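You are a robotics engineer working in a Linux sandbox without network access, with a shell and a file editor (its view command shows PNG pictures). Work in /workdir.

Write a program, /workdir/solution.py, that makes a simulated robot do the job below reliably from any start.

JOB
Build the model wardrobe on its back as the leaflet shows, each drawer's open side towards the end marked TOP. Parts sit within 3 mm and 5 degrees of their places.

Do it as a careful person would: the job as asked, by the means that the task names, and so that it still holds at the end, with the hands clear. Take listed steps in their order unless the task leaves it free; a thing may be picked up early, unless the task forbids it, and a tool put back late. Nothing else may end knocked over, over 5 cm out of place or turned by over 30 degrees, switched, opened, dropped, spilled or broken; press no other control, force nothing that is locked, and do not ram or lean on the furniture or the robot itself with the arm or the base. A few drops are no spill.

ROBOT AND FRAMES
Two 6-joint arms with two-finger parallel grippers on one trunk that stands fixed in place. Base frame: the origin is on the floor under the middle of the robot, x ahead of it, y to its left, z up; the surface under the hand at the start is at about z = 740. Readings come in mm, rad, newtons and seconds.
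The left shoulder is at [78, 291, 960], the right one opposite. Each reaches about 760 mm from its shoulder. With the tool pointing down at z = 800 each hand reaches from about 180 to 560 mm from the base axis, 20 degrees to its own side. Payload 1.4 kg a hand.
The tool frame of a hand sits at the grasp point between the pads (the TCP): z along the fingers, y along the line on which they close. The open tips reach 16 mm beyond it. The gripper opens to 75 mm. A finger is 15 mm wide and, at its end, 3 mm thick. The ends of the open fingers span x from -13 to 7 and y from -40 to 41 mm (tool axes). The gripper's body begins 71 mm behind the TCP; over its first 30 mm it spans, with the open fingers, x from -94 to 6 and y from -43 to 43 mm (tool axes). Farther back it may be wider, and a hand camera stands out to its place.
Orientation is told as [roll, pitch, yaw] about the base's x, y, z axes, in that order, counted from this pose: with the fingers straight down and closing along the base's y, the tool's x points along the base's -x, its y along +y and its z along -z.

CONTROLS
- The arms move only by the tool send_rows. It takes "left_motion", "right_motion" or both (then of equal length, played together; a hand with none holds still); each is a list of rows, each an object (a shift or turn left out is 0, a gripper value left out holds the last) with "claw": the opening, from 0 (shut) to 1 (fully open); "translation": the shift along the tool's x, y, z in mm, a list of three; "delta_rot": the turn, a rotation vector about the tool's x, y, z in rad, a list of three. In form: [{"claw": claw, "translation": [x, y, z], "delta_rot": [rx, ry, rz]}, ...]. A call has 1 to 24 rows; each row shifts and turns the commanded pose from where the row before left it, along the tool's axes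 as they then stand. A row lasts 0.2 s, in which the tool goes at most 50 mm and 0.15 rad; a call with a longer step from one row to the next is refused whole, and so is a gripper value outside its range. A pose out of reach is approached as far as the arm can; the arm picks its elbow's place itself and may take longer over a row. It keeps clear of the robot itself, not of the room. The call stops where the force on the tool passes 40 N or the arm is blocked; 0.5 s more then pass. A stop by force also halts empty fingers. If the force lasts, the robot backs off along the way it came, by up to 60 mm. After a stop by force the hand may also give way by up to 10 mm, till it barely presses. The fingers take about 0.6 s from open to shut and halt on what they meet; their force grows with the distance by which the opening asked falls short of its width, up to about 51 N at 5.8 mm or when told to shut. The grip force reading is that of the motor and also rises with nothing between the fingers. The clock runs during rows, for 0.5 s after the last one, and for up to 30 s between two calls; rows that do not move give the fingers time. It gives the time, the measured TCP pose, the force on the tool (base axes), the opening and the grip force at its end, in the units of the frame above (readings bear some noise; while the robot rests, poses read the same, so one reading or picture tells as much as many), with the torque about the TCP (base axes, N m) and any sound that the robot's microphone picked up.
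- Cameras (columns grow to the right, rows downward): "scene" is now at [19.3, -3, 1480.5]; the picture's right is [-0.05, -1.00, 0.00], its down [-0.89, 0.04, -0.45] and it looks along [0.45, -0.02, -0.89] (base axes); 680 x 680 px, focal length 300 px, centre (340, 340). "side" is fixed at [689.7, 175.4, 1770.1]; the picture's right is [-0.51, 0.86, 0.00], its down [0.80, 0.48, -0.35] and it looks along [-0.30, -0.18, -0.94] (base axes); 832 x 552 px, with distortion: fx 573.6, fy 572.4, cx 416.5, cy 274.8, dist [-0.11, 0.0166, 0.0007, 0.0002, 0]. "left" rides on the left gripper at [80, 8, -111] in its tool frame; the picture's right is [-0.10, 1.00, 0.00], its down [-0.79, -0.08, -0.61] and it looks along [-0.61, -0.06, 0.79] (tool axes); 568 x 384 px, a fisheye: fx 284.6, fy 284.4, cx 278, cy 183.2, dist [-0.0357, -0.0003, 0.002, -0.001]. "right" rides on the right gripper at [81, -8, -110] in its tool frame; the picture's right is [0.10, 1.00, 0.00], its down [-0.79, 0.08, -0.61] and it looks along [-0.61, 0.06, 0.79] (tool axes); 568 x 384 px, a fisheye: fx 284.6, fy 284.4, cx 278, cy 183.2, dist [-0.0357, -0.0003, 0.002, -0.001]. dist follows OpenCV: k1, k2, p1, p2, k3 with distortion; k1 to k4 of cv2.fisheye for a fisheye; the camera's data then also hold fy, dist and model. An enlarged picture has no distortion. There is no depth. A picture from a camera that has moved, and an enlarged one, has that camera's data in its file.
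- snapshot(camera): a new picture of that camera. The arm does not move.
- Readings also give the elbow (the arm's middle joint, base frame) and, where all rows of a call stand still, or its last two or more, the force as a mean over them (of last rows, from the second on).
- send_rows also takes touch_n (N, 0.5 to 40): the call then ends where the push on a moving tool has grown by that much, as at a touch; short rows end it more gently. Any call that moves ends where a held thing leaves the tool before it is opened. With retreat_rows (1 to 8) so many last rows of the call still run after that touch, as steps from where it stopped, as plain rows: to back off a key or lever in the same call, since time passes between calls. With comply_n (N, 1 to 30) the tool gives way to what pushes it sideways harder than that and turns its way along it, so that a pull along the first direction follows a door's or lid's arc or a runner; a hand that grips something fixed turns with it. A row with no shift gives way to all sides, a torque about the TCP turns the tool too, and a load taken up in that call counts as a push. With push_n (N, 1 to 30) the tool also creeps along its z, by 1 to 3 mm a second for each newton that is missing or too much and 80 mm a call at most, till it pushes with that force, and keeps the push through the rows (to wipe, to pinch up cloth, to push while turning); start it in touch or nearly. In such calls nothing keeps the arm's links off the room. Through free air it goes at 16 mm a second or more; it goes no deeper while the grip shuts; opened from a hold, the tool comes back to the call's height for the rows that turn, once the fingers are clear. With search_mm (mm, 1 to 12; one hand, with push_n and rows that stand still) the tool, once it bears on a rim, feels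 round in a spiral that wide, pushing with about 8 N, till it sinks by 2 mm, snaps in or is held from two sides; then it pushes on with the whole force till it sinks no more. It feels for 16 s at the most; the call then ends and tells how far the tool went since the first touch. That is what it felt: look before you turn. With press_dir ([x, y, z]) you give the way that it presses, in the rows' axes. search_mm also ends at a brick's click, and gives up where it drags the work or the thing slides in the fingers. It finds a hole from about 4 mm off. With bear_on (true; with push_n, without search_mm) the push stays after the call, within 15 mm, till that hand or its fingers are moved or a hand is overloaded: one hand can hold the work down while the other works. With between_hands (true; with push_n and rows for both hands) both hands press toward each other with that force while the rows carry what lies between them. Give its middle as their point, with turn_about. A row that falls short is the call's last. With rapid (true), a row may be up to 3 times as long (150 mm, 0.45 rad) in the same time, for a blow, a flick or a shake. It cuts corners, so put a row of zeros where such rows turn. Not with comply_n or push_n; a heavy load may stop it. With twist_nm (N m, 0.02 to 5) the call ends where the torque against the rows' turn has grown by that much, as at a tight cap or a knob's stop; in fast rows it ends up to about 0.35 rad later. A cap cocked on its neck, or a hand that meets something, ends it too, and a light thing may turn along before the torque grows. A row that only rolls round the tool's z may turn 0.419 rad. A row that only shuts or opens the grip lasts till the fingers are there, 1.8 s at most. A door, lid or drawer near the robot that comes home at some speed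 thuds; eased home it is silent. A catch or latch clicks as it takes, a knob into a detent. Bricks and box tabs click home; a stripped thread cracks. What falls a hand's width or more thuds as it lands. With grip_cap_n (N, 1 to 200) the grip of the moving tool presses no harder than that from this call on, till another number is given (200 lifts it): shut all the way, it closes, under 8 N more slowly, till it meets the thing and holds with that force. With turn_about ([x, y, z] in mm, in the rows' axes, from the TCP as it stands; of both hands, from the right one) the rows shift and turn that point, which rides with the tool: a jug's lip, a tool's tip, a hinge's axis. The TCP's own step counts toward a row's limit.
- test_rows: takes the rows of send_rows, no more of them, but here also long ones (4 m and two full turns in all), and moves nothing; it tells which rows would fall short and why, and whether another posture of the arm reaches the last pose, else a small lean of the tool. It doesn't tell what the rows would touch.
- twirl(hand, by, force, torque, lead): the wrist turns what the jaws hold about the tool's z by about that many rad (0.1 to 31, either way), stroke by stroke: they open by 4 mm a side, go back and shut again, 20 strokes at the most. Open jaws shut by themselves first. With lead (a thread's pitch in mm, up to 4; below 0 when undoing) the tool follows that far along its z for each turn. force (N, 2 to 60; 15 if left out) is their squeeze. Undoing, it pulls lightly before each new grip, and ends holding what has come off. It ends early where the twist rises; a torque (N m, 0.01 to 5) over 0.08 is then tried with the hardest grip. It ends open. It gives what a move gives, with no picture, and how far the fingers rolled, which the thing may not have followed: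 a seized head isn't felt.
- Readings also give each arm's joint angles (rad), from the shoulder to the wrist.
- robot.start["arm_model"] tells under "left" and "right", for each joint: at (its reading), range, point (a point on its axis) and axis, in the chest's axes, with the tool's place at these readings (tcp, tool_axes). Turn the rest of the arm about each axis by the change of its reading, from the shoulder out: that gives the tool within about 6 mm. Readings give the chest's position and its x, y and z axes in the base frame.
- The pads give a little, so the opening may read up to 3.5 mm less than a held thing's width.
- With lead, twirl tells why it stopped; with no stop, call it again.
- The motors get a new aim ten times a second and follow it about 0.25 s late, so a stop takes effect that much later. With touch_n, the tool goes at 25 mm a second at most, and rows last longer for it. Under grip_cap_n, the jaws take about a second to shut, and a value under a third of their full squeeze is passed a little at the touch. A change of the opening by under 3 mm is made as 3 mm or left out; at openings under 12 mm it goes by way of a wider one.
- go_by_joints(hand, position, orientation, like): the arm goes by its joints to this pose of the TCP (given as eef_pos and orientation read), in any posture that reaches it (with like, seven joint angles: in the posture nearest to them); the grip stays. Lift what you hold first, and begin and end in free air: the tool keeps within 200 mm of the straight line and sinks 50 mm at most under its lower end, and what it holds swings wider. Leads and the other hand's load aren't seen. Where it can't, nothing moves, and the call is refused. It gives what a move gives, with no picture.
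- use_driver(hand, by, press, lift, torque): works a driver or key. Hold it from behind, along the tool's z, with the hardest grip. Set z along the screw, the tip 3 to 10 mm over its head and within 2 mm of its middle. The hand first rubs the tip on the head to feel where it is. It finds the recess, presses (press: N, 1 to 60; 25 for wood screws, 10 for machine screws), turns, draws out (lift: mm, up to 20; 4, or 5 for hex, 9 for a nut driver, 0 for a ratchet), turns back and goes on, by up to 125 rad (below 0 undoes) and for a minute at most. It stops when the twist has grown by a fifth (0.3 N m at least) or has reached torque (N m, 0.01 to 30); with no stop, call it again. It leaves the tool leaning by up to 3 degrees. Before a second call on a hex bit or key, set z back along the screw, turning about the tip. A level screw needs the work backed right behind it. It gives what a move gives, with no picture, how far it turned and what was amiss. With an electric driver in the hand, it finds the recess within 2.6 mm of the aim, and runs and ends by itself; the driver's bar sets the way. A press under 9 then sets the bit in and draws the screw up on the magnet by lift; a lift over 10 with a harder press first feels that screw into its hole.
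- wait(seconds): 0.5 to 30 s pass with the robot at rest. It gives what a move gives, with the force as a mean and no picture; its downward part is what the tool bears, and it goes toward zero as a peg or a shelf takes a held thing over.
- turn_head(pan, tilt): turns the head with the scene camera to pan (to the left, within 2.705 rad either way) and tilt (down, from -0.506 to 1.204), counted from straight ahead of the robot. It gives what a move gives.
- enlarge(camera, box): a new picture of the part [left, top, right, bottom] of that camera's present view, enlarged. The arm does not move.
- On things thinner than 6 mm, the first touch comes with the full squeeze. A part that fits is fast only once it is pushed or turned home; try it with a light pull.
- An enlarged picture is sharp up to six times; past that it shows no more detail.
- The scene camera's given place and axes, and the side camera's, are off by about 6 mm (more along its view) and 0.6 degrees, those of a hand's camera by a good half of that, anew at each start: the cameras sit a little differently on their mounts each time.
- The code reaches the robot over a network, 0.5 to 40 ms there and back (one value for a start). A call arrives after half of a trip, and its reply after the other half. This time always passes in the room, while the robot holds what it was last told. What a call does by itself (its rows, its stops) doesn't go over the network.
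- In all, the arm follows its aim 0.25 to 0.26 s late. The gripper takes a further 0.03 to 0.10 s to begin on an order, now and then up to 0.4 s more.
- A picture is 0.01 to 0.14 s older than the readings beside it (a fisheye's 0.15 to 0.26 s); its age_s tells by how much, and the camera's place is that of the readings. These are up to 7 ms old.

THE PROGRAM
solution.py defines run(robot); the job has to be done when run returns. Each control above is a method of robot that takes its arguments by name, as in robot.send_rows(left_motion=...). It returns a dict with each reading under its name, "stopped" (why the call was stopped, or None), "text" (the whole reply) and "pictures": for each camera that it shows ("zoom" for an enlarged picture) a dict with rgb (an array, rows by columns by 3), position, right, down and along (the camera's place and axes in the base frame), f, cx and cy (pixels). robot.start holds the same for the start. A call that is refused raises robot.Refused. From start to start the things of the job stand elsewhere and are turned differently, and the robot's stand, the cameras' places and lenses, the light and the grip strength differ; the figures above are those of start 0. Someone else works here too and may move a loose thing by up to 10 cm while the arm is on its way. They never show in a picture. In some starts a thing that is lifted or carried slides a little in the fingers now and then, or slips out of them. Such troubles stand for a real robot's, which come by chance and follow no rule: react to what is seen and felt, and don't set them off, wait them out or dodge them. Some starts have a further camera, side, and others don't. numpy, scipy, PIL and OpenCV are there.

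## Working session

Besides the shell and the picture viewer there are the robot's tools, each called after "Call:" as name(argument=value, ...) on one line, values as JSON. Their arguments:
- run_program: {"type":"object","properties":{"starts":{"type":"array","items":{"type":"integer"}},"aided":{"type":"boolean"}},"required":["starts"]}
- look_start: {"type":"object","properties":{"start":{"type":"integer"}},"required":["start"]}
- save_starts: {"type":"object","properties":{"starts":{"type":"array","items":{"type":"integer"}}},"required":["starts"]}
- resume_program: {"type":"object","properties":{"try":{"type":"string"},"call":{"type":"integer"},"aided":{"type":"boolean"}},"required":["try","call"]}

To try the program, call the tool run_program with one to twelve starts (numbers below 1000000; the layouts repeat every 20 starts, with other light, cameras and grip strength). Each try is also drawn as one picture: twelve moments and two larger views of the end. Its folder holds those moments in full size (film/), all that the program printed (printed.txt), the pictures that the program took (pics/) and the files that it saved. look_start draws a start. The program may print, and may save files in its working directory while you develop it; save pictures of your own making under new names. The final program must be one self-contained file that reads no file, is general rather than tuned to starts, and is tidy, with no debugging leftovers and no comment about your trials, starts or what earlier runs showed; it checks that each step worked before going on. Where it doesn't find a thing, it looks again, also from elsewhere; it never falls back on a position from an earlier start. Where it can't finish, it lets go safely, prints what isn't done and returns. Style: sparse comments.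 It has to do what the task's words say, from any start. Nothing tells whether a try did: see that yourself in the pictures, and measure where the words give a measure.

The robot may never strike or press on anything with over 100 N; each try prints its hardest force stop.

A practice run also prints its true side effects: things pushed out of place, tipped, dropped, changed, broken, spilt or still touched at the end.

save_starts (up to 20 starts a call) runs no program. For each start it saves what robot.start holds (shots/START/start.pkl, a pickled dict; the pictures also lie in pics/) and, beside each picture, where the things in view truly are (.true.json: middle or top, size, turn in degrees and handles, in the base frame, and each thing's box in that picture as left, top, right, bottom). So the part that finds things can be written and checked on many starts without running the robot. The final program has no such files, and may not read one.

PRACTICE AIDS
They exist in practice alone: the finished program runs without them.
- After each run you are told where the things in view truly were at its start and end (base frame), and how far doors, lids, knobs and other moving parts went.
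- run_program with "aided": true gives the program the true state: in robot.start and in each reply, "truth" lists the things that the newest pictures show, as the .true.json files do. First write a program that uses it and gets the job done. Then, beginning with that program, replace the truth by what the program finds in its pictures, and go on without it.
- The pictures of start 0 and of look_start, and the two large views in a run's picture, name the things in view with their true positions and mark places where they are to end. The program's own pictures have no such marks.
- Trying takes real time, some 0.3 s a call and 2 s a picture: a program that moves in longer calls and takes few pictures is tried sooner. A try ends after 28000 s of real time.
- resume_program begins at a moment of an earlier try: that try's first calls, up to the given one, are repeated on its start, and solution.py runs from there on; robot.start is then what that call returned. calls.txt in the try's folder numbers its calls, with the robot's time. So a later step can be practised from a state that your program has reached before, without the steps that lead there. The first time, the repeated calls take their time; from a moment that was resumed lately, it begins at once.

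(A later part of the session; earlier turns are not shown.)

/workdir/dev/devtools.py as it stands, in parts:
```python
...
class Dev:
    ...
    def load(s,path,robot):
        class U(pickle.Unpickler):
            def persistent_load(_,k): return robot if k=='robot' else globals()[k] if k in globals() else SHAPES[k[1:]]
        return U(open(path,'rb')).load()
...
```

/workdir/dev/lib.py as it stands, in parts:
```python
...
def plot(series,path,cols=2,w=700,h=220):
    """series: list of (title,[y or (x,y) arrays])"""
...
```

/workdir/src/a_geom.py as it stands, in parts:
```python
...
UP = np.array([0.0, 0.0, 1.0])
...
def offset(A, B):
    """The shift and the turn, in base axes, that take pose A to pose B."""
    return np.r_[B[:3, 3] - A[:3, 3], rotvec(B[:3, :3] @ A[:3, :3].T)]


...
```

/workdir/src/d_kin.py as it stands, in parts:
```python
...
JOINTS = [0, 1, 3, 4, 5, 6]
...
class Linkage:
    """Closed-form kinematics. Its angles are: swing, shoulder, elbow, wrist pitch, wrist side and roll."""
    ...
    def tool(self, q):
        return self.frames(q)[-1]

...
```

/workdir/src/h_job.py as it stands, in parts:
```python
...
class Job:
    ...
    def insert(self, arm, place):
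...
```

```bash
cd /workdir; cat src/h_job.py
```

```text
# ---------------------------------------------------------------- the job

class Mouth:
    """The opening that a part goes into, seen from the end that goes in first.

    Its x runs from that end to the other, and its z is nought at the opening's edge.
    """

    def __init__(self, bench, part, place, end):
        self.bench, self.part, self.length = bench, part, part.length
        self.corner = flat(end * part.length / 2, 0, 0, np.pi * (end > 0))
        self.depth = (DECK if part.name in SIDES else RIM) - place[2, 3]
        self.local = shifted(place, UP * self.depth) @ self.corner
        standing = [p for p in bench.parts if p.place is not None and p.name in WALLS and part.name not in SIDES]
        self.walls = [next((p for p in standing if box_distance(apply(inv(p.place) @ self.local, [(x, 0, -1)]), p.shape.hull[None]) < 1.5),
                           None) for x in (0, part.length)]
        self.firm = self.walls[0] is None or self.walls[0].name not in SIDES

    def frame(self):
        return self.bench.back.world @ self.local

    def strays(self):
        """How far each end of the opening lies from its drawn place."""
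        out = np.zeros((2, 3))
        for k, wall in enumerate(self.walls):
            if wall:
                point = (k * self.length, 0, 0)
                out[k] = apply(inv(self.local) @ wall.local @ inv(wall.place) @ self.local, point) - point
        return out * [1, self.part.name not in HANDLED, 0]

    def ends(self):
        """Where the two lower ends of the part are, each from its end of the opening."""
        T = inv(self.frame()) @ self.part.world @ self.corner
        return apply(T, [(0, 0, 0), (self.length, 0, 0)]) - [(0, 0, 0), (self.length, 0, 0)] - self.strays()

    def inset(self):
        return self.ends()[0, 0] + self.strays()[0, 0]

    def pose(self, inset, first, second, aside=(0.0, 0.0)):
        """The part's pose with its ends at these heights."""
        a, b = self.strays()[:, 1] + aside
        turn = pose(r=(0, 0, (b - a) / self.length)) @ pose(r=(0, np.arcsin((first - second) / self.length), 0))
        return self.frame() @ pose((inset, a, first)) @ turn @ inv(self.corner)


class Job:
    def __init__(self, robot):
        self.robot, self.bench = robot, Bench(robot)
        self.planner = Planner(self.bench)
        self.active, self.done = None, 0

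    # ---- moving about

    def park(self, arm):
        y = 520 if arm.side == "left" else -560
        arm.follow(self.planner.route(arm, flat(250, y, 1000) @ DOWN, round(arm.gap)))
        self.active = None

    def travel(self, arm, goal, gap=None):
        if self.active not in (None, arm):
            self.park(self.active)
        self.active = arm
        if gap is not None and abs(gap - arm.gap) > 2:
            arm.grip(gap)
        arm.follow(self.planner.route(arm, goal, round(arm.gap)))
        self.check_hold(arm)

    def check_hold(self, arm):
        if arm.held and arm.gap < max(arm.held_width - 4.5, 1.0):
            raise Trouble(f"the {arm.held.name} slipped from the fingers")

    def build_corners(self, margin=0):
        return apply(self.bench.back.world, list(itertools.product((-128 - margin, 128 + margin), (-115 - margin, 115 + margin), (10, 80))))

    def look_at_build(self, arm, suspects=(), learn=False):
        return self.bench.observe(arm, self.build_corners(), suspects, learn)

    def look_at(self, arm, part, suspects=(), learn=False):
        return self.bench.observe(arm, part.corners(), suspects, learn)

    def warm_up(self, arm):
        """Calibrate the hand and its camera over the back panel."""
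        x, y = self.bench.back.world[:2, 3]
        side = 1 if arm.side == "left" else -1
        for dy, z, yaw in ((60, 170, 0), (30, 130, -50), (90, 140, 25)):
            self.travel(arm, flat(min(x, 390), y + side * dy, TABLE + z, side * yaw * DEG) @ DOWN, OPEN)
            if not arm.calibrated:
                self.bench.calibrate(arm)
            self.look_at_build(arm, learn=True)

    def draw_near(self):
        """Hook a groove with the shut fingers and pull the back panel within easy reach."""
        bench, back = self.bench, self.bench.back
        racks = [p.world[1, 3] for p in bench.parts if p.name.endswith("rack")]
        goal = np.array([348.0, np.mean(racks), TABLE])
        for _ in range(4):
            pull = goal - back.world[:3, 3]
            dev.log("pull", pull, heading(back.world) / DEG)  # dev
            if pull[0] > -14:
                return
            hooks = [back.world @ flat(0, 0, 0, k * ACROSS) @ flat(-(SIDE_Y if k % 2 else END_X), 0, BED + 17.5) for k in range(4)]
            hook = min(hooks, key=lambda T: T[0, 3])
            arm = self.active or bench.arms[0]
            hook = inv(back.world) @ hook @ flat(0, 0, 0, -ACROSS if arm.side == "left" else ACROSS) @ DOWN
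            self.travel(arm, shifted(back.world @ hook, UP * 40), 0)
            for height in (12, 10, 0):
                self.look_at_build(arm, learn=True)
                arm.line(shifted(back.world @ hook, UP * height), 6)
            self.look_at_build(arm)
            dev.log("hook", offset(back.world @ hook, arm.hand.local))  # dev
            start, kept = arm.hand.local, back.local
            arm.line(shifted(back.world @ hook, pull * (1 + 10 / np.linalg.norm(pull))), 5)
            dev.log("pulled", arm.force, offset(start, arm.hand.local), offset(arm.read, arm.command))  # dev
            back.local = shifted(kept, (arm.hand.local[:3, 3] - start[:3, 3]) * [1, 1, 0])
            arm.relax()
            arm.line(shifted(arm.hand.local, UP * 45))
            self.find_build()

    def find_build(self):
        bench, back = self.bench, self.bench.back
        views = [bench.overhead(self.build_corners(25))]
        for spread in (3, 10):
            bench.hunt(views, back, sigma((spread, spread, 0.01), (0.01, 0.01, spread / 3)), 45)
            fit = bench.adjust(views, {back: sigma((10, 10, 0.05), (0.02, 0.02, 3))})
            if fit.support(back)[0] > 0.75:
                return
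        if self.active and not self.active.held:
            self.park(self.active)
        if not bench.discover(bench.tiles(), back, (-np.pi, np.pi), 3):
            raise Trouble("the back panel is not to be seen")

    # ---- picking up and setting down

    def pick(self, part, grip):
        arm = grip.arm
        if not arm.drift.marks:
            self.warm_up(arm)
        planned = part.world
        rise = part.corners()[:, 2].max() - (part.world @ grip.tool)[2, 3] + 16
        self.travel(arm, shifted(part.world @ grip.tool, UP * (rise + 35)), opening(grip.width))
        for k, height in enumerate((rise + 8, 0, 0, 0, 0)):
            fit = self.look_at(arm, part, [part] * (k == 0), learn=k == 0)
            miss = offset(arm.hand.local, part.world @ grip.tool)
            dev.log("pick", part.name, height, fit.support(part), miss * [1, 1, 1, 57, 57, 57])  # dev
            if fit.support(part)[0] < 0.5 or np.linalg.norm(offset(planned, part.world)[:3]) > 20:
                raise Trouble(f"the {part.name} is not where it was")
            if np.abs(miss / sigma(2, 1)).max() < 1 or k == 4:
                break
            arm.line(shifted(part.world @ grip.tool, UP * height), 8)
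        arm.relax()
        arm.grip(0)
        dev.log("gripped", arm.gap)  # dev
        if not grip.width - 4.5 < arm.gap < grip.width + 2:
            raise Trouble(f"the fingers missed the {part.name}")
        held = centred(inv(arm.hand.local) @ part.world, grip.tool)
        part.rest(arm.hand, gripped(held), held)
        arm.held, arm.held_width = part, grip.width
        arm.line(shifted(arm.hand.local, UP * 20), 5)
        arm.line(shifted(arm.hand.local, UP * max(CRUISE - 15 - part.corners()[:, 2].min(), 5)))
        self.check_hold(arm)
        fit = self.look_at(arm, part, [part], learn=True)
        dev.log("lifted", fit.support(part), twist(part.local @ grip.tool) * [1, 1, 1, 57, 57, 57])  # dev
        if fit.support(part)[0] < 0.5:
            raise Trouble(f"the {part.name} is not seen in the hand")

    def bring(self, arm, where, pace=4.0, persist=False):
        arm.line(where @ inv(arm.held.local), pace, persist)
        self.check_hold(arm)

    def let_go(self, arm):
        arm.relax()
        arm.held.rest(None, SEATED)
        arm.held = None
        arm.grip(parting(arm.held_width))

    def rise_from(self, arm, part):
        arm.line(shifted(arm.hand.local, UP * (max(part.corners()[:, 2].max(), TABLE + RIM) + 38 - arm.hand.local[2, 3])), 8)

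    def set_down(self, arm, spot):
        part = arm.held
        self.travel(arm, shifted(spot, UP * 25) @ inv(part.local))
        self.look_at(arm, part, [part], learn=True)
        for height in (4, -2, -2, -2.5, -3):
            self.bring(arm, shifted(spot, UP * height), 4, persist=height < 0)
            self.look_at(arm, part)
            miss = twist(inv(spot) @ part.world)
            dev.log("set down", height, miss * [1, 1, 1, 57, 57, 57])  # dev
            if miss[2] < 0.9 and np.abs(miss[3:5]).max() < 1.5 * DEG:
                break
        self.let_go(arm)
        part.rest(None, LYING, flat(*part.local[:2, 3], spot[2, 3], heading(part.local)))
        self.rise_from(arm, part)

    # ---- putting in

    def line_up(self, arm, mouth, goal, watch, within=0.6, aside=0.0):
        """Bring the part to a pose in which it hangs free, with the watched ends in line."""
        for attempt in range(4):
            self.bring(arm, mouth.pose(*goal, aside), persist=attempt > 1)
            self.look_at_build(arm)
            ends = mouth.ends()
            dev.log("line up", goal, ends.ravel(), mouth.strays()[:, :2].ravel(), arm.force)  # dev
            if (np.abs(ends[watch, 1] - aside).max(initial=0) < within + 0.1 * attempt
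                    and abs(mouth.inset() - goal[0]) < 2.6 and np.abs(ends[:, 2] - goal[1:]).max() < 3):
                return

    def work_in(self, arm, mouth, goal, watch, passed, aside=0.0):
        """Press toward a pose, feeling from side to side with the watched ends, until the part has passed."""
        sway = np.zeros(2)
        for attempt in range(4):
            where = mouth.pose(*goal, aside + sway) @ inv(arm.held.local)
            arm.slide(where, 0.5) if attempt else arm.line(where, 2)
            self.check_hold(arm)
            self.look_at_build(arm)
            ends = mouth.ends()
            dev.log("work in", goal, sway, ends.ravel(), mouth.strays()[:, :2].ravel(), arm.force)  # dev
            if passed(ends):
                return True
            off = ends[watch, 1] - aside
            sway[watch] = -np.sign(off + 0.3 * np.sign(sway[watch])) * (1.0 + 0.5 * attempt)
        return False

    def gate(self, arm, mouth, before, beyond, watch, passed, aside=0.0):
        for _ in range(4):
            self.line_up(arm, mouth, before, watch, aside=aside)
            if passed(mouth.ends()) or self.work_in(arm, mouth, beyond, watch, passed, aside):
                return
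        raise Trouble(f"the {mouth.part.name} doesn't go in")

    def put_in_groove(self, arm, mouth):
        self.gate(arm, mouth, (5, 3, 10), (5, -4.5, 6), [0], lambda e: e[0, 2] < -1.5)
        self.gate(arm, mouth, (-2, -3, 4), (-2.5, -7, -7), [1], lambda e: e[:, 2].max() < -3.5)

    def put_in_slots(self, arm, mouth):
        push = -3.0 if mouth.firm else -1.0
        self.line_up(arm, mouth, (7, 6, 21), [0], 2)
        self.gate(arm, mouth, (7, -6, 9), (push, -6, 9), [0], lambda e: e[0, 0] < 1.5 and e[0, 2] < -1.5)
        self.gate(arm, mouth, (push, -6, 5), (push, -9, -6), [1], lambda e: e[:, 2].max() < -1.5)
        if mouth.firm:
            self.lower(arm, mouth, -2.0, -mouth.depth / 2)
            self.lower(arm, mouth, -2.0, 0.5 - mouth.depth)
            return
        # Low down, a push on a side would lever it over: the board slides the last of the way by itself.
        for height in (-28, -45, -55):
            for _ in range(3):
                self.lower(arm, mouth, 0, height)
                if height == -55 or abs(mouth.inset()) < 0.9:
                    break

    def lower(self, arm, mouth, inset, height, aside=0.0):
        self.bring(arm, mouth.pose(inset, height, height, aside), 4)
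        self.look_at_build(arm)
        dev.log("down", height, mouth.ends().ravel(), mouth.strays()[:, :2].ravel(), arm.force)  # dev

    def put_in_bay(self, arm, mouth):
        self.gate(arm, mouth, (4, 4, 15), (4, -5, 6), [0], lambda e: e[0, 2] < -1.5)
        self.gate(arm, mouth, (-3, -5, 5), (-3, -6, -4), [1], lambda e: e[:, 2].max() < -1.5)
        self.gate(arm, mouth, (-2, -5, -3), (-2, -18, -15), [0, 1], lambda e: e[:, 2].max() < -11)
        self.lower(arm, mouth, -2.0, -mouth.depth / 2)
        self.lower(arm, mouth, -2.0, 0.5 - mouth.depth)

    def put_on_shelves(self, arm, mouth):
        outward = np.sign(mouth.local[1, 1])
        first = mouth.local[1, 3] < HANGING_Y
        aside, rests = (3.0 * outward, -mouth.depth) if first else (-2.5 * outward, 3.8 - mouth.depth)
        self.gate(arm, mouth, (5, 4, 16), (5, rests, 7), [0], lambda e: e[0, 2] < -2, aside)
        self.gate(arm, mouth, (-3, rests + 1, 4), (-3, rests - 1, rests - 2), [1], lambda e: e[:, 2].max() < -3, aside)
        for attempt in range(5):
            reach = -(2.0 + attempt) if first else 0.3 + 0.4 * attempt
            arm.slide(mouth.pose(0, -1 - mouth.depth, -1 - mouth.depth, reach * outward) @ inv(arm.held.local), 0.8)
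            self.look_at_build(arm)
            ends = mouth.ends()
            dev.log("door", reach, ends.ravel(), mouth.strays()[:, :2].ravel(), arm.force)  # dev
            if (ends[:, 1] * outward).max() < 0 if first else ends[:, 2].max() < 1.5 - mouth.depth:
                break

    def insert(self, arm, place):
        part, bench = arm.held, self.bench
        mouth = min((Mouth(bench, part, place, end) for end in (-1, 1)), key=lambda m: self.awkwardness(arm, m))
        self.travel(arm, mouth.pose(6, 22, 35) @ inv(part.local))
        self.look_at_build(arm, [part], learn=True)
        dev.log("hover", mouth.ends().ravel())  # dev
        ways = {"drawer": self.put_in_bay, "door": self.put_on_shelves} | dict.fromkeys(SIDES, self.put_in_groove)
        ways.get(part.name, self.put_in_slots)(arm, mouth)
        self.let_go(arm)
        part.rest(bench.back, WOBBLY if part.name in SIDES else SEATED, place)
        part.place = place
        self.settle(arm, part)
        self.rise_from(arm, part)

    def awkwardness(self, arm, mouth):
        tool = mouth.pose(5, 20, 33) @ inv(arm.held.local)
        return 100 * (not mouth.firm) + min(strain(arm, tool), 50) + np.arccos(-tool[2, 2])

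    def settle(self, arm, part):
        """Rock a board between the parted fingers until it has dropped into its groove."""
        middle = arm.hand.local
        for attempt in range(4):
            fit = self.look_at_build(arm, [part])
            dev.log("settle", part.name, fit.support(part), part.error() * [1, 1, 1, 57, 57, 57])  # dev
            if seated(part) or part.name in SIDES or part.name not in WALLS:
                return
            middle = moved(middle, np.r_[middle[:3, 1] * apply(inv(middle), part.corners())[:, 1].mean(), 0, 0, 0])
            reach = (arm.gap - arm.held_width) / 2 + 2.5 + attempt
            for aside in (reach, -reach, 0):
                arm.line(middle @ pose((0, aside, 0)), 1.5)

    def inspect(self):
        bench = self.bench
        self.step_back(self.active)
        views = [bench.overhead(self.build_corners())]
        placed = [p for p in bench.parts if p.place is not None]
        fit = bench.review(bench.adjust(views), views, {}, {}, [p for p in placed if p.name in SIDES])
        dev.shown(fit, views[0])  # dev
        for part in placed:
            if not seated(part) or fit.support(part)[0] < 0.7:  # dev
                dev.log("UNSEATED", part.name, fit.support(part), part.error() * [1, 1, 1, 57, 57, 57])  # dev
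        for part in placed:
            if part.name in SIDES and abs(part.error()[3]) > 2 * DEG:
                self.straighten(part)

    def step_back(self, arm):
        y = 330 if arm.side == "left" else -370
        T = arm.hand.local
        swing = np.arctan2(y - arm.linkage.base[1], 320 - arm.linkage.base[0])
        roll = np.clip(arm.linkage.angles(T)[5], -1.2, 1.2)
        self.travel(arm, flat(320, y, 930, swing + roll) @ DOWN)

    def straighten(self, side):
        """Push a leaning side upright with the shut fingers."""
        arm = self.bench.arms[int(side.world[1, 3] < self.bench.back.world[1, 3])]
        upright = self.bench.back.world @ side.place
        way = np.sign(side.error()[3])

        def beside(angle, gap, height):
            top = apply(leaning(angle), (0, 0, side.height))[1]
            where = upright @ flat(-25, top - way * (THICK / 2 + 5 + gap), side.height + 16 + height)
            return max((where @ flat(0, 0, 0, turn) @ DOWN for turn in (0, np.pi)), key=arm.linkage.room)

        self.travel(arm, beside(side.error()[3], 4, 25), 0)
        for height in (6, -7):
            self.look_at_build(arm, learn=height > 0)
            arm.line(beside(side.error()[3], 4, height), 5)
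        for angle in (1, 0, -1):
            arm.line(beside(angle * way * DEG, 0, -7), 2)
            self.look_at_build(arm, [side])
            dev.log("straighten", side.error() * [1, 1, 1, 57, 57, 57], arm.force)  # dev
            if side.error()[3] * way < 1.5 * DEG:
                break
        arm.line(beside(0, 3, -7), 4)
        self.rise_from(arm, side)

    def fit_in(self, name, place):
        planner, bench = self.planner, self.bench
        for _ in range(3):
            plans = [(p, planner.first_grip(p, place)) for p in bench.parts if p.name == name and p.place is None]
            part, grip = min(((p, g) for p, g in plans if g), key=lambda o: o[1].cost)
            dev.log("PLAN", name, grip.arm.side, grip.cost, grip.tool[:3, 3], grip.tool[:3, 2], grip.tool[:3, 1])  # dev
            self.pick(part, grip)
            arm = grip.arm
            now = Grip(arm, inv(part.local), grip.width, 0.0)
            fitting = planner.grips(part, planner.goals(part, place), parting, [now])
            if fitting:
                self.insert(arm, inv(bench.back.world) @ fitting[0][1])
                return self.inspect()
            self.set_down(arm, planner.via_rest(part, place, [now])[2])
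            dev.checkpoint(self, "set down " + name)  # dev

    def prepare(self):
        bench = self.bench
        for arm in bench.arms:
            self.park(arm)
        bench.face_table()
        missing = bench.take_stock()
        dev.log("missing", missing)  # dev
        self.warm_up(bench.arms[0])
        self.draw_near()

    def build(self):
        while self.done < dev.opts.get("upto", len(STEPS)):
            dev.checkpoint(self, STEPS[self.done][0])  # dev
            self.fit_in(*STEPS[self.done])
            self.done += 1
        self.park(self.active)


def seated(part):
    middle = (0, 0, part.height / 2)
    error = inv(part.place) @ part.local
    turn = rotvec(error) * [part.name != "rail", 1, 1]
    return np.linalg.norm(apply(error, middle) - middle) < 2.2 and np.linalg.norm(turn) < 3 * DEG


def centred(held, tool):
    """A part's pose in the hand once the shut fingers have squared it up between them."""
    miss = twist(held @ tool) * [1, 0, 1, 0, 1, 0]
    return pose(miss[:3], miss[3:]) @ inv(tool)


def run(robot):
    job = Job(robot)
    job.prepare()
    job.build()
```

```bash
cd /workdir; cat dev/devtools.py dev/exp4.py dev/lib.py
```

```text
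import os, pickle, time
np.set_printoptions(suppress=True, precision=2, linewidth=220, legacy="1.25")
class Dev:
    def __init__(s): s.f=None; s.n=0; s.t0=time.time(); s.calls=0; s.save=True; s.zooms=0; s.miss=np.zeros(6); s.opts={}
    def log(s,*a):
        if s.f is None: s.f=open('log.txt','a',buffering=1)
        print('%4d %4.0f %3.0f'%(s.calls,time.time()-s.t0,time.process_time()),*[round(float(x),2) if isinstance(x,(float,np.floating)) else np.round(x,2) if isinstance(x,tuple) else x for x in a],file=s.f)
    def draw(s,view,fit):
        im=view.picture['rgb'][:,:,::-1].copy()
        for p in fit.probes:
            if p.view is view:
                shift=p.linearise([])[0]; miss,worth=p.match(shift,1.0)
                for uv,m,w in zip(p.uv+shift[:,None]*p.normal,miss,worth):
                    cv2.circle(im,tuple(np.round(uv*16).astype(int)),14,(0,255,0) if abs(m)<1 and w>0.1 else (0,0,255),-1,cv2.LINE_AA,4)
        return cv2.resize(im,(im.shape[1]*680//im.shape[0],680))
    def before(s,bench,arm,points,suspects,learn):
        s.held=arm.held.local if arm.held else None
        if s.save: s.dump((bench,arm,points,suspects,learn,s.zooms),'st%04d.pkl'%(s.calls+2),True)
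    def moved(s,arm,target):
        s.miss=offset(target,arm.read)*[1,1,1,57.3,57.3,57.3]
    def observed(s,bench,arm,fit,top,own,guess):
        d=offset(guess,arm.hand.local)*[1,1,1,57.3,57.3,57.3]
        s.log('   obs top %.2f/%d own %.2f/%d'%(*fit.support(view=top),*fit.support(view=own)),'held %.2f/%d'%fit.support(arm.held) if arm.held else '','dh',d.round(1),(twist(inv(s.held)@arm.held.local)*[1,1,1,57.3,57.3,57.3]).round(1) if arm.held else '','motor',s.miss.round(1))
        if s.save: cv2.imwrite('o%04d.jpg'%s.calls,np.hstack([s.draw(top,fit),s.draw(own,fit)]),[cv2.IMWRITE_JPEG_QUALITY,80])
    def shown(s,fit,view):
        if s.save: cv2.imwrite('i%04d.jpg'%s.calls,s.draw(view,fit),[cv2.IMWRITE_JPEG_QUALITY,80])
    def dump(s,what,path,light=False):
        class P(pickle.Pickler):
            def persistent_id(_,o):
                if isinstance(o,Counted): return 'robot'
                if light and isinstance(o,View): return 'robot'
                if isinstance(o,Freedom):
                    for k,v in globals().items():
                        if o is v and k.isupper(): return k
                if isinstance(o,Shape):
                    for k,v in SHAPES.items():
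                        if v is o: return 'S'+k
                if isinstance(o,type) and globals().get(o.__name__) is o and o.__module__==Dev.__module__: return o.__name__
        with open(path,'wb') as f: P(f).dump(what)
    def checkpoint(s,job,tag):
        s.dump(job,'ck%04d.pkl'%s.calls); s.log('CHECKPOINT',tag)
    def load(s,path,robot):
        class U(pickle.Unpickler):
            def persistent_load(_,k): return robot if k=='robot' else globals()[k] if k in globals() else SHAPES[k[1:]]
        return U(open(path,'rb')).load()
dev=Dev()
class Counted:
    def __init__(s,robot): s._r=robot; s.start=robot.start; s.Refused=robot.Refused
    def __getattr__(s,k):
        f=getattr(s._r,k)
        def call(**kw):
            dev.calls+=1; dev.zooms+=k=='enlarge'; r=f(**kw); s.last=r
            if r.get('stopped'): dev.log('STOPPED',r['stopped'])
            snd=[l for l in r.get('text','').split('\n') if 'sound' in l.lower() or 'hear' in l.lower()]
            if snd: dev.log('SOUND',snd)
            return r
        return call
_run=run
def run(robot):
    import traceback,json
    robot=Counted(robot); cfg=json.load(open('/workdir/dev/cfg.json')); dev.opts=cfg
    try:
        if cfg.get('resume') and robot.start['time']>1:
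            dev.calls=int(cfg['resume'][-8:-4]); job=dev.load(cfg['resume'],robot); job.build()
        else: _run(robot)
    except BaseException as e:
        dev.log(traceback.format_exc()); print('CRASH',repr(e)[:300])
def run(robot):
    robot=Counted(robot); log=[]
    for side,T in(('right',flat(480,-20,880,90*DEG)@pose(r=(0,-20*DEG,0))@DOWN),('left',flat(300,30,880,-70*DEG)@DOWN)):
        arm=Arm(robot,side); L=arm.linkage
        if side=='right':
            o=Arm(robot,'left'); o.follow([o.read]+sweep(o,o.read,flat(250,520,1000)@DOWN)); keep=o
            if L.room(T)<0.1: T=flat(480,-20,880,90*DEG)@pose(r=(0,20*DEG,0))@DOWN
        else:
            last.follow([last.read]+sweep(last,last.read,flat(250,-560,1000)@DOWN)); arm=keep
        last=arm
        arm.follow([arm.read]+sweep(arm,arm.read,T))
        for j in range(6):
            arm.relax(); base=arm.command; J=L.jacobian(L.angles(base))
            amp=[12,30,22,20,20,14][j]
            for s in list(np.linspace(0,amp,16)[1:])+list(np.linspace(amp,-amp,27)[1:])+list(np.linspace(-amp,amp*0.4,15)[1:]):
                arm.send([moved(base,J[:,j]*s*1e-3)],rest=0)
                log.append((side,j,L.angles(arm.command),L.angles(arm.read),np.array(robot.last[side+'_joint angles'])))
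    pickle.dump(log,open('log.pkl','wb'))
import json,glob,sys,pickle,time
import numpy as np,cv2
np.set_printoptions(suppress=True,precision=2,linewidth=200)
for _f in sorted(glob.glob('/workdir/src/*.py')): exec(compile(open(_f).read(),_f,'exec'))
def loadpic(f):
    c=json.load(open(f.replace('.png','.json'))); c['rgb']=cv2.imread(f)[:,:,::-1].copy()
    for k in('position','right','down','along'): c[k]=np.array(c[k])
    return c
def overlay(view,wanted,bodies,scale=1):
    im=cv2.resize(np.clip(view.rgb,0,255).astype(np.uint8)[:,:,::-1],None,fx=scale,fy=scale,interpolation=cv2.INTER_CUBIC).copy()
    p=Probes(view,wanted,bodies,4)
    if len(p.local):
        miss,worth=p.match(np.zeros(len(p.local)),1.0)
        for uv,m,w in zip(p.uv,miss,worth):
            c=(0,255,0) if abs(m)<1 and w>0.1 else (0,0,255)
            cv2.circle(im,tuple(np.round(((uv+0.5)*scale-0.5)*16).astype(int)),16,c,-1,cv2.LINE_AA,4)
    return im
def montage(ims,cols,path,size=None):
    size=size or max(max(i.shape[:2]) for i in ims); rows=-(-len(ims)//cols)
    W=np.zeros((rows*size,cols*size,3),np.uint8)
    for i,im in enumerate(ims):
        k=size/max(im.shape[:2]); im=cv2.resize(im,None,fx=k,fy=k,interpolation=cv2.INTER_AREA)
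        W[(i//cols)*size:(i//cols)*size+im.shape[0],(i%cols)*size:(i%cols)*size+im.shape[1]]=im
    cv2.imwrite(path,W)
def plot(series,path,cols=2,w=700,h=220):
    """series: list of (title,[y or (x,y) arrays])"""
    rows=-(-len(series)//cols); W=np.full((rows*h,cols*w,3),255,np.uint8); C=[(200,0,0),(0,150,0),(0,0,220),(0,140,200),(150,0,150),(100,100,100)]
    for i,(title,ys) in enumerate(series):
        ys=[(np.array(y[0],float),np.array(y[1],float)) if isinstance(y,tuple) else (np.arange(len(y)),np.array(y,float)) for y in ys]
        x0,x1=min(np.nanmin(x) for x,y in ys),max(np.nanmax(x) for x,y in ys); y0,y1=min(np.nanmin(y) for x,y in ys),max(np.nanmax(y) for x,y in ys)
        ox,oy=(i%cols)*w,(i//cols)*h
        cv2.rectangle(W,(ox+50,oy+18),(ox+w-8,oy+h-16),(180,180,180))
        for k,(x,y) in enumerate(ys):
            ok=np.isfinite(y); P=np.c_[ox+50+(x[ok]-x0)/(x1-x0+1e-9)*(w-58),oy+h-16-(y[ok]-y0)/(y1-y0+1e-9)*(h-34)].astype(np.int32)
            cv2.polylines(W,[P],False,C[k%6],1,cv2.LINE_AA)
            for p in P: cv2.circle(W,tuple(p),2,C[k%6],-1)
        for t,p in((title,(ox+55,oy+13)),(f'{y1:.3g}',(ox+2,oy+26)),(f'{y0:.3g}',(ox+2,oy+h-16)),(f'{x0:.3g}',(ox+50,oy+h-3)),(f'{x1:.3g}',(ox+w-45,oy+h-3))): cv2.putText(W,t,p,0,0.42,(0,0,0),1,cv2.LINE_AA)
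    cv2.imwrite(path,W)
class _Dev:
    def __getattr__(s,k): return lambda *a,**kw: None
dev=_Dev()
def loadst(path,robot=None):
    class U(pickle.Unpickler):
        def persistent_load(_,k): return robot if k=='robot' else globals()[k] if k in globals() else SHAPES[k[1:]]
    return U(open(path,'rb')).load()
def scatter(panels,path,cols=3,w=460,h=300,grid=5):
    rows=-(-len(panels)//cols); W=np.full((rows*h,cols*w,3),255,np.uint8); C=[(200,0,0),(0,150,0),(0,0,220),(0,140,200),(150,0,150),(100,100,100),(200,200,0),(0,0,0)]
    for i,(t,x,y,c,xl,yl) in enumerate(panels):
        ox,oy=(i%cols)*w,(i//cols)*h; X=lambda v:int(ox+10+(v-xl[0])/(xl[1]-xl[0])*(w-20)); Y=lambda v:int(oy+h-10-(v-yl[0])/(yl[1]-yl[0])*(h-20))
        for g in np.arange(-40,40)*grid:
            if yl[0]<=g<=yl[1]: cv2.line(W,(X(xl[0]),Y(g)),(X(xl[1]),Y(g)),(220,220,220) if g else (0,0,0))
        if xl[0]<0<xl[1]: cv2.line(W,(X(0),Y(yl[0])),(X(0),Y(yl[1])),(0,0,0))
        for a,b,k in zip(np.clip(x,*xl),np.clip(y,*yl),c): cv2.circle(W,(X(a),Y(b)),2,C[int(k)%8],-1)
        cv2.putText(W,f'{t} x{xl} y{yl}',(ox+12,oy+20),0,0.45,(0,0,0))
    cv2.imwrite(path,W)
```

```bash
cd /workdir; cat > dev/lag3.py <<'E'
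import sys; sys.path.insert(0,'/workdir/dev')
from lib import *
log=pickle.load(open('runs/014_start2/log.pkl','rb'))
S=[]
for j in range(6):
    for side in('right','left'):
        L=[l for l in log if l[0]==side and l[1]==j]
        c=np.array([l[2] for l in L]); r=np.array([l[3] for l in L])
        b=r[0]
        oth=np.abs(np.delete(r-b,j,1)).max(0)*1e3
        S.append((f'{side} j{j} cmd(blue) read(green) lag(red); others {oth.round(1)}',[(c[:,j]-b[j])*1e3,(r[:,j]-b[j])*1e3,(c[:,j]-r[:,j])*1e3]))
plot(S,'/tmp/lag3.png',2,700,200)
E
OMP_NUM_THREADS=1 python3 dev/lag3.py
```

```text
(no output)
```

View /tmp/lag3.png

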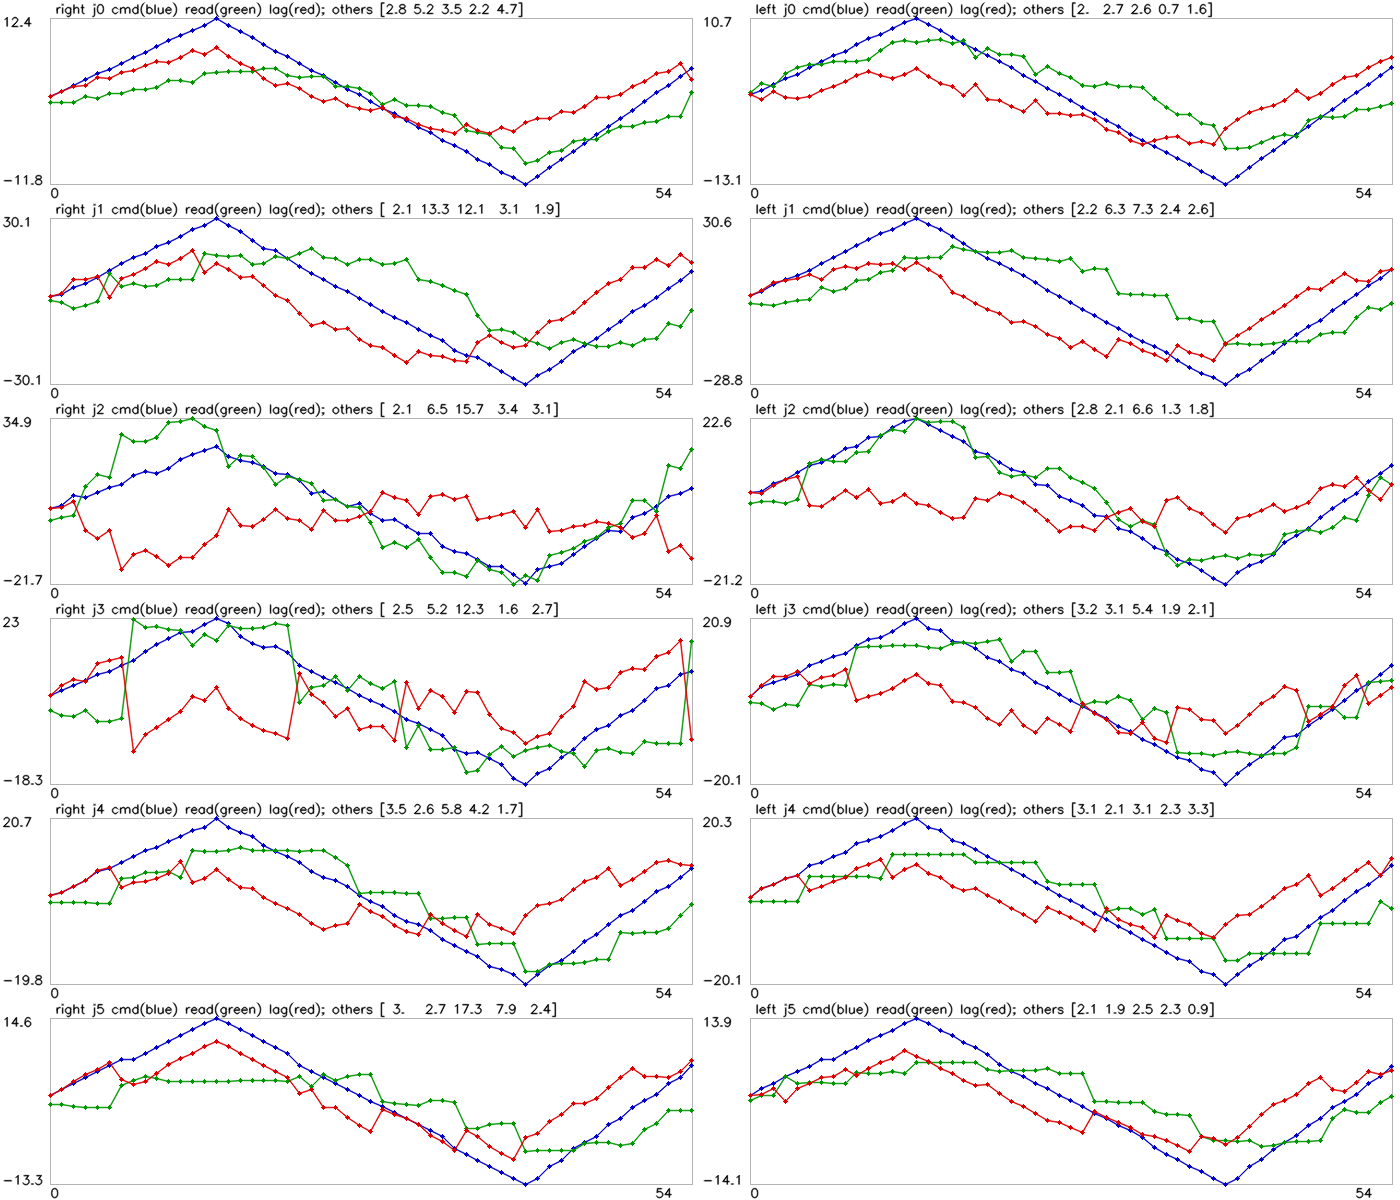

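```bash
cd /workdir; cat > dev/lag3.py <<'E'
import sys; sys.path.insert(0,'/workdir/dev')
from lib import *
log=pickle.load(open('runs/014_start2/log.pkl','rb'))
S=[]
for j in range(6):
    for side in('right','left'):
        L=[l for l in log if l[0]==side and l[1]==j]
        c=np.array([l[2] for l in L]); r=np.array([l[3] for l in L]); q=np.array([l[4] for l in L])[:,JOINTS]
        if j==0: print(side,r[0],q[0])
        S.append((f'{side} ramp j{j}: raw joints',[(q[:,k]-q[0,k])*1e3 for k in range(6)]))
plot(S,'/tmp/lag3.png',2,700,200)
E
OMP_NUM_THREADS=1 python3 dev/lag3.py; cat runs/014_start2/calls.txt | sed -n '20,26p' | cut -c1-300
```

```text
right [ 0.56 -0.67  0.64 -0.18  0.28  0.97] [ 0.56  0.9   0.88  1.15  1.29 -0.97]
left [-0.88 -1.02  1.26 -0.25 -0.01 -0.34] [ 0.88  0.55  1.5   1.09  1.56 -0.34]
20 22.1 s send_rows
21 22.8 s send_rows
22 23.6 s send_rows
23 24.3 s send_rows
24 25.0 s send_rows
25 25.7 s send_rows
26 26.4 s send_rows
```

View /tmp/lag3.png

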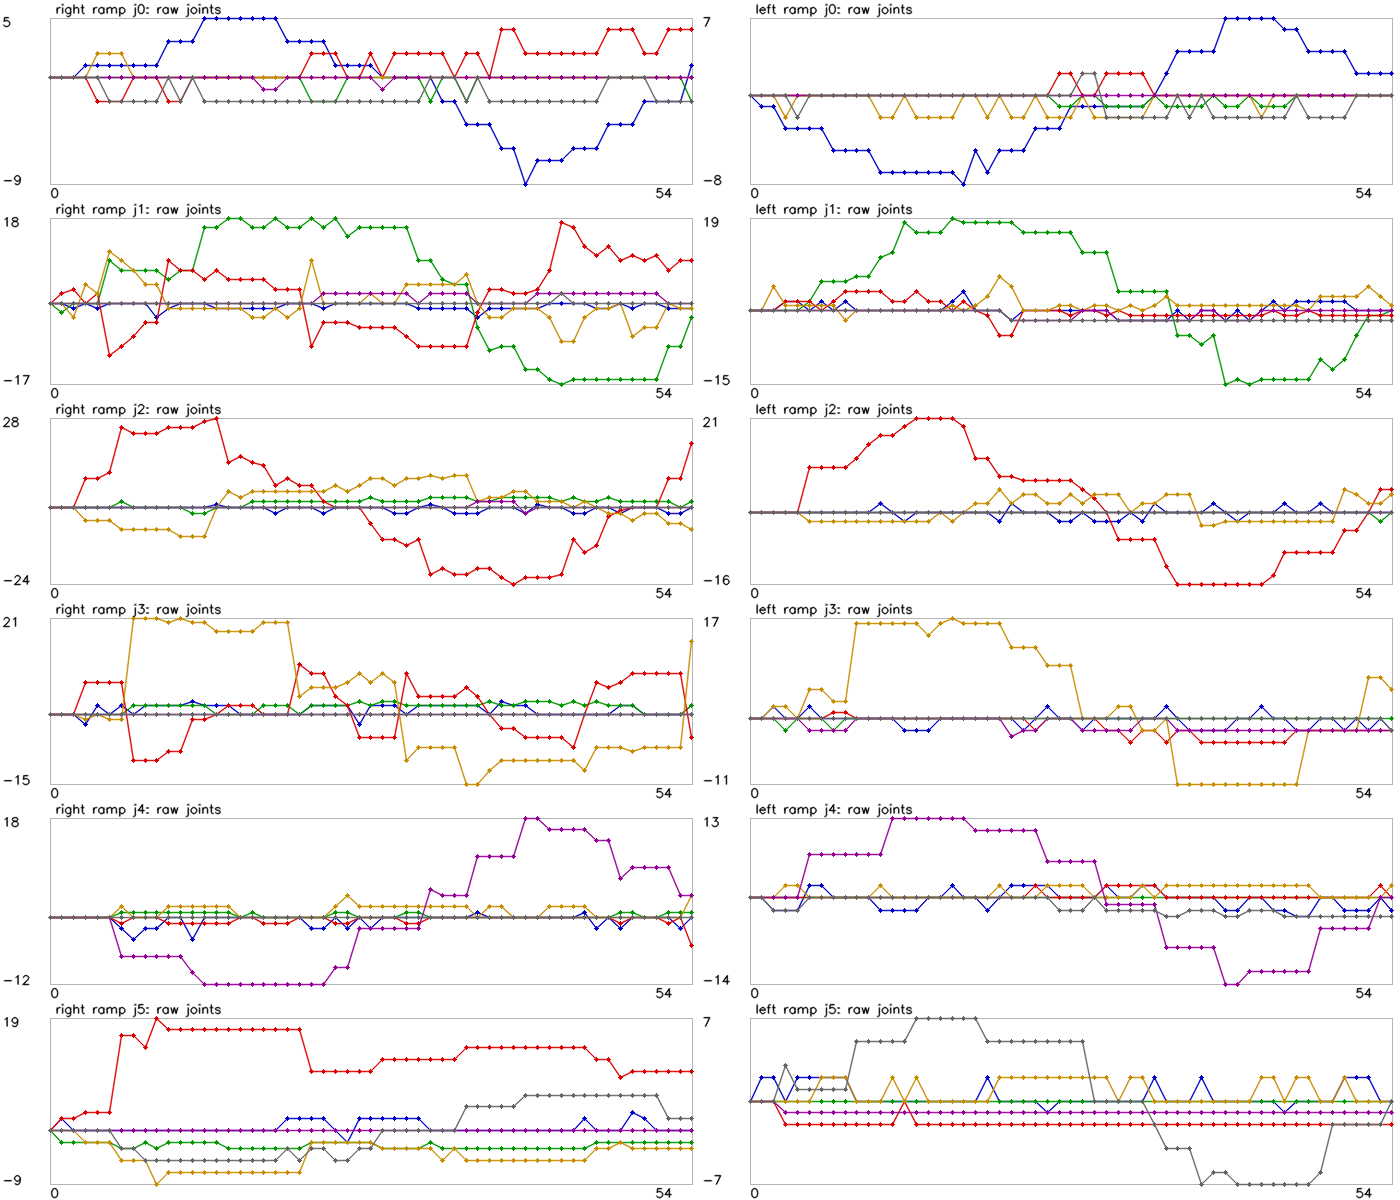

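```bash
cd /workdir; cat > dev/lag3.py <<'E'
import sys; sys.path.insert(0,'/workdir/dev')
from lib import *
log=pickle.load(open('runs/014_start2/log.pkl','rb'))
st=pickle.load(open(sorted(glob.glob('shots/2/start.pkl'))[0],'rb'))
S=[]
for j in range(6):
    for side in('right','left'):
        K=Linkage(st,side)
        L=[l for l in log if l[0]==side and l[1]==j]
        C=[K.tool(l[2]) for l in L]; R=[K.tool(l[3]) for l in L]
        c=np.array([offset(R[0],T) for T in C]); r=np.array([offset(R[0],T) for T in R])
        u=c[14,:3]-c[0,:3]; u/=np.linalg.norm(u); 
        v=np.cross(u,UP); v/=np.linalg.norm(v); w=np.cross(u,v)
        S.append((f'{side} j{j} along {u.round(1)}: cmd, read; cross reads',[c[:,:3]@u,r[:,:3]@u,r[:,:3]@v,r[:,:3]@w]))
plot(S,'/tmp/lag3.png',2,700,200)
E
OMP_NUM_THREADS=1 python3 dev/lag3.py
```

```text
(no output)
```

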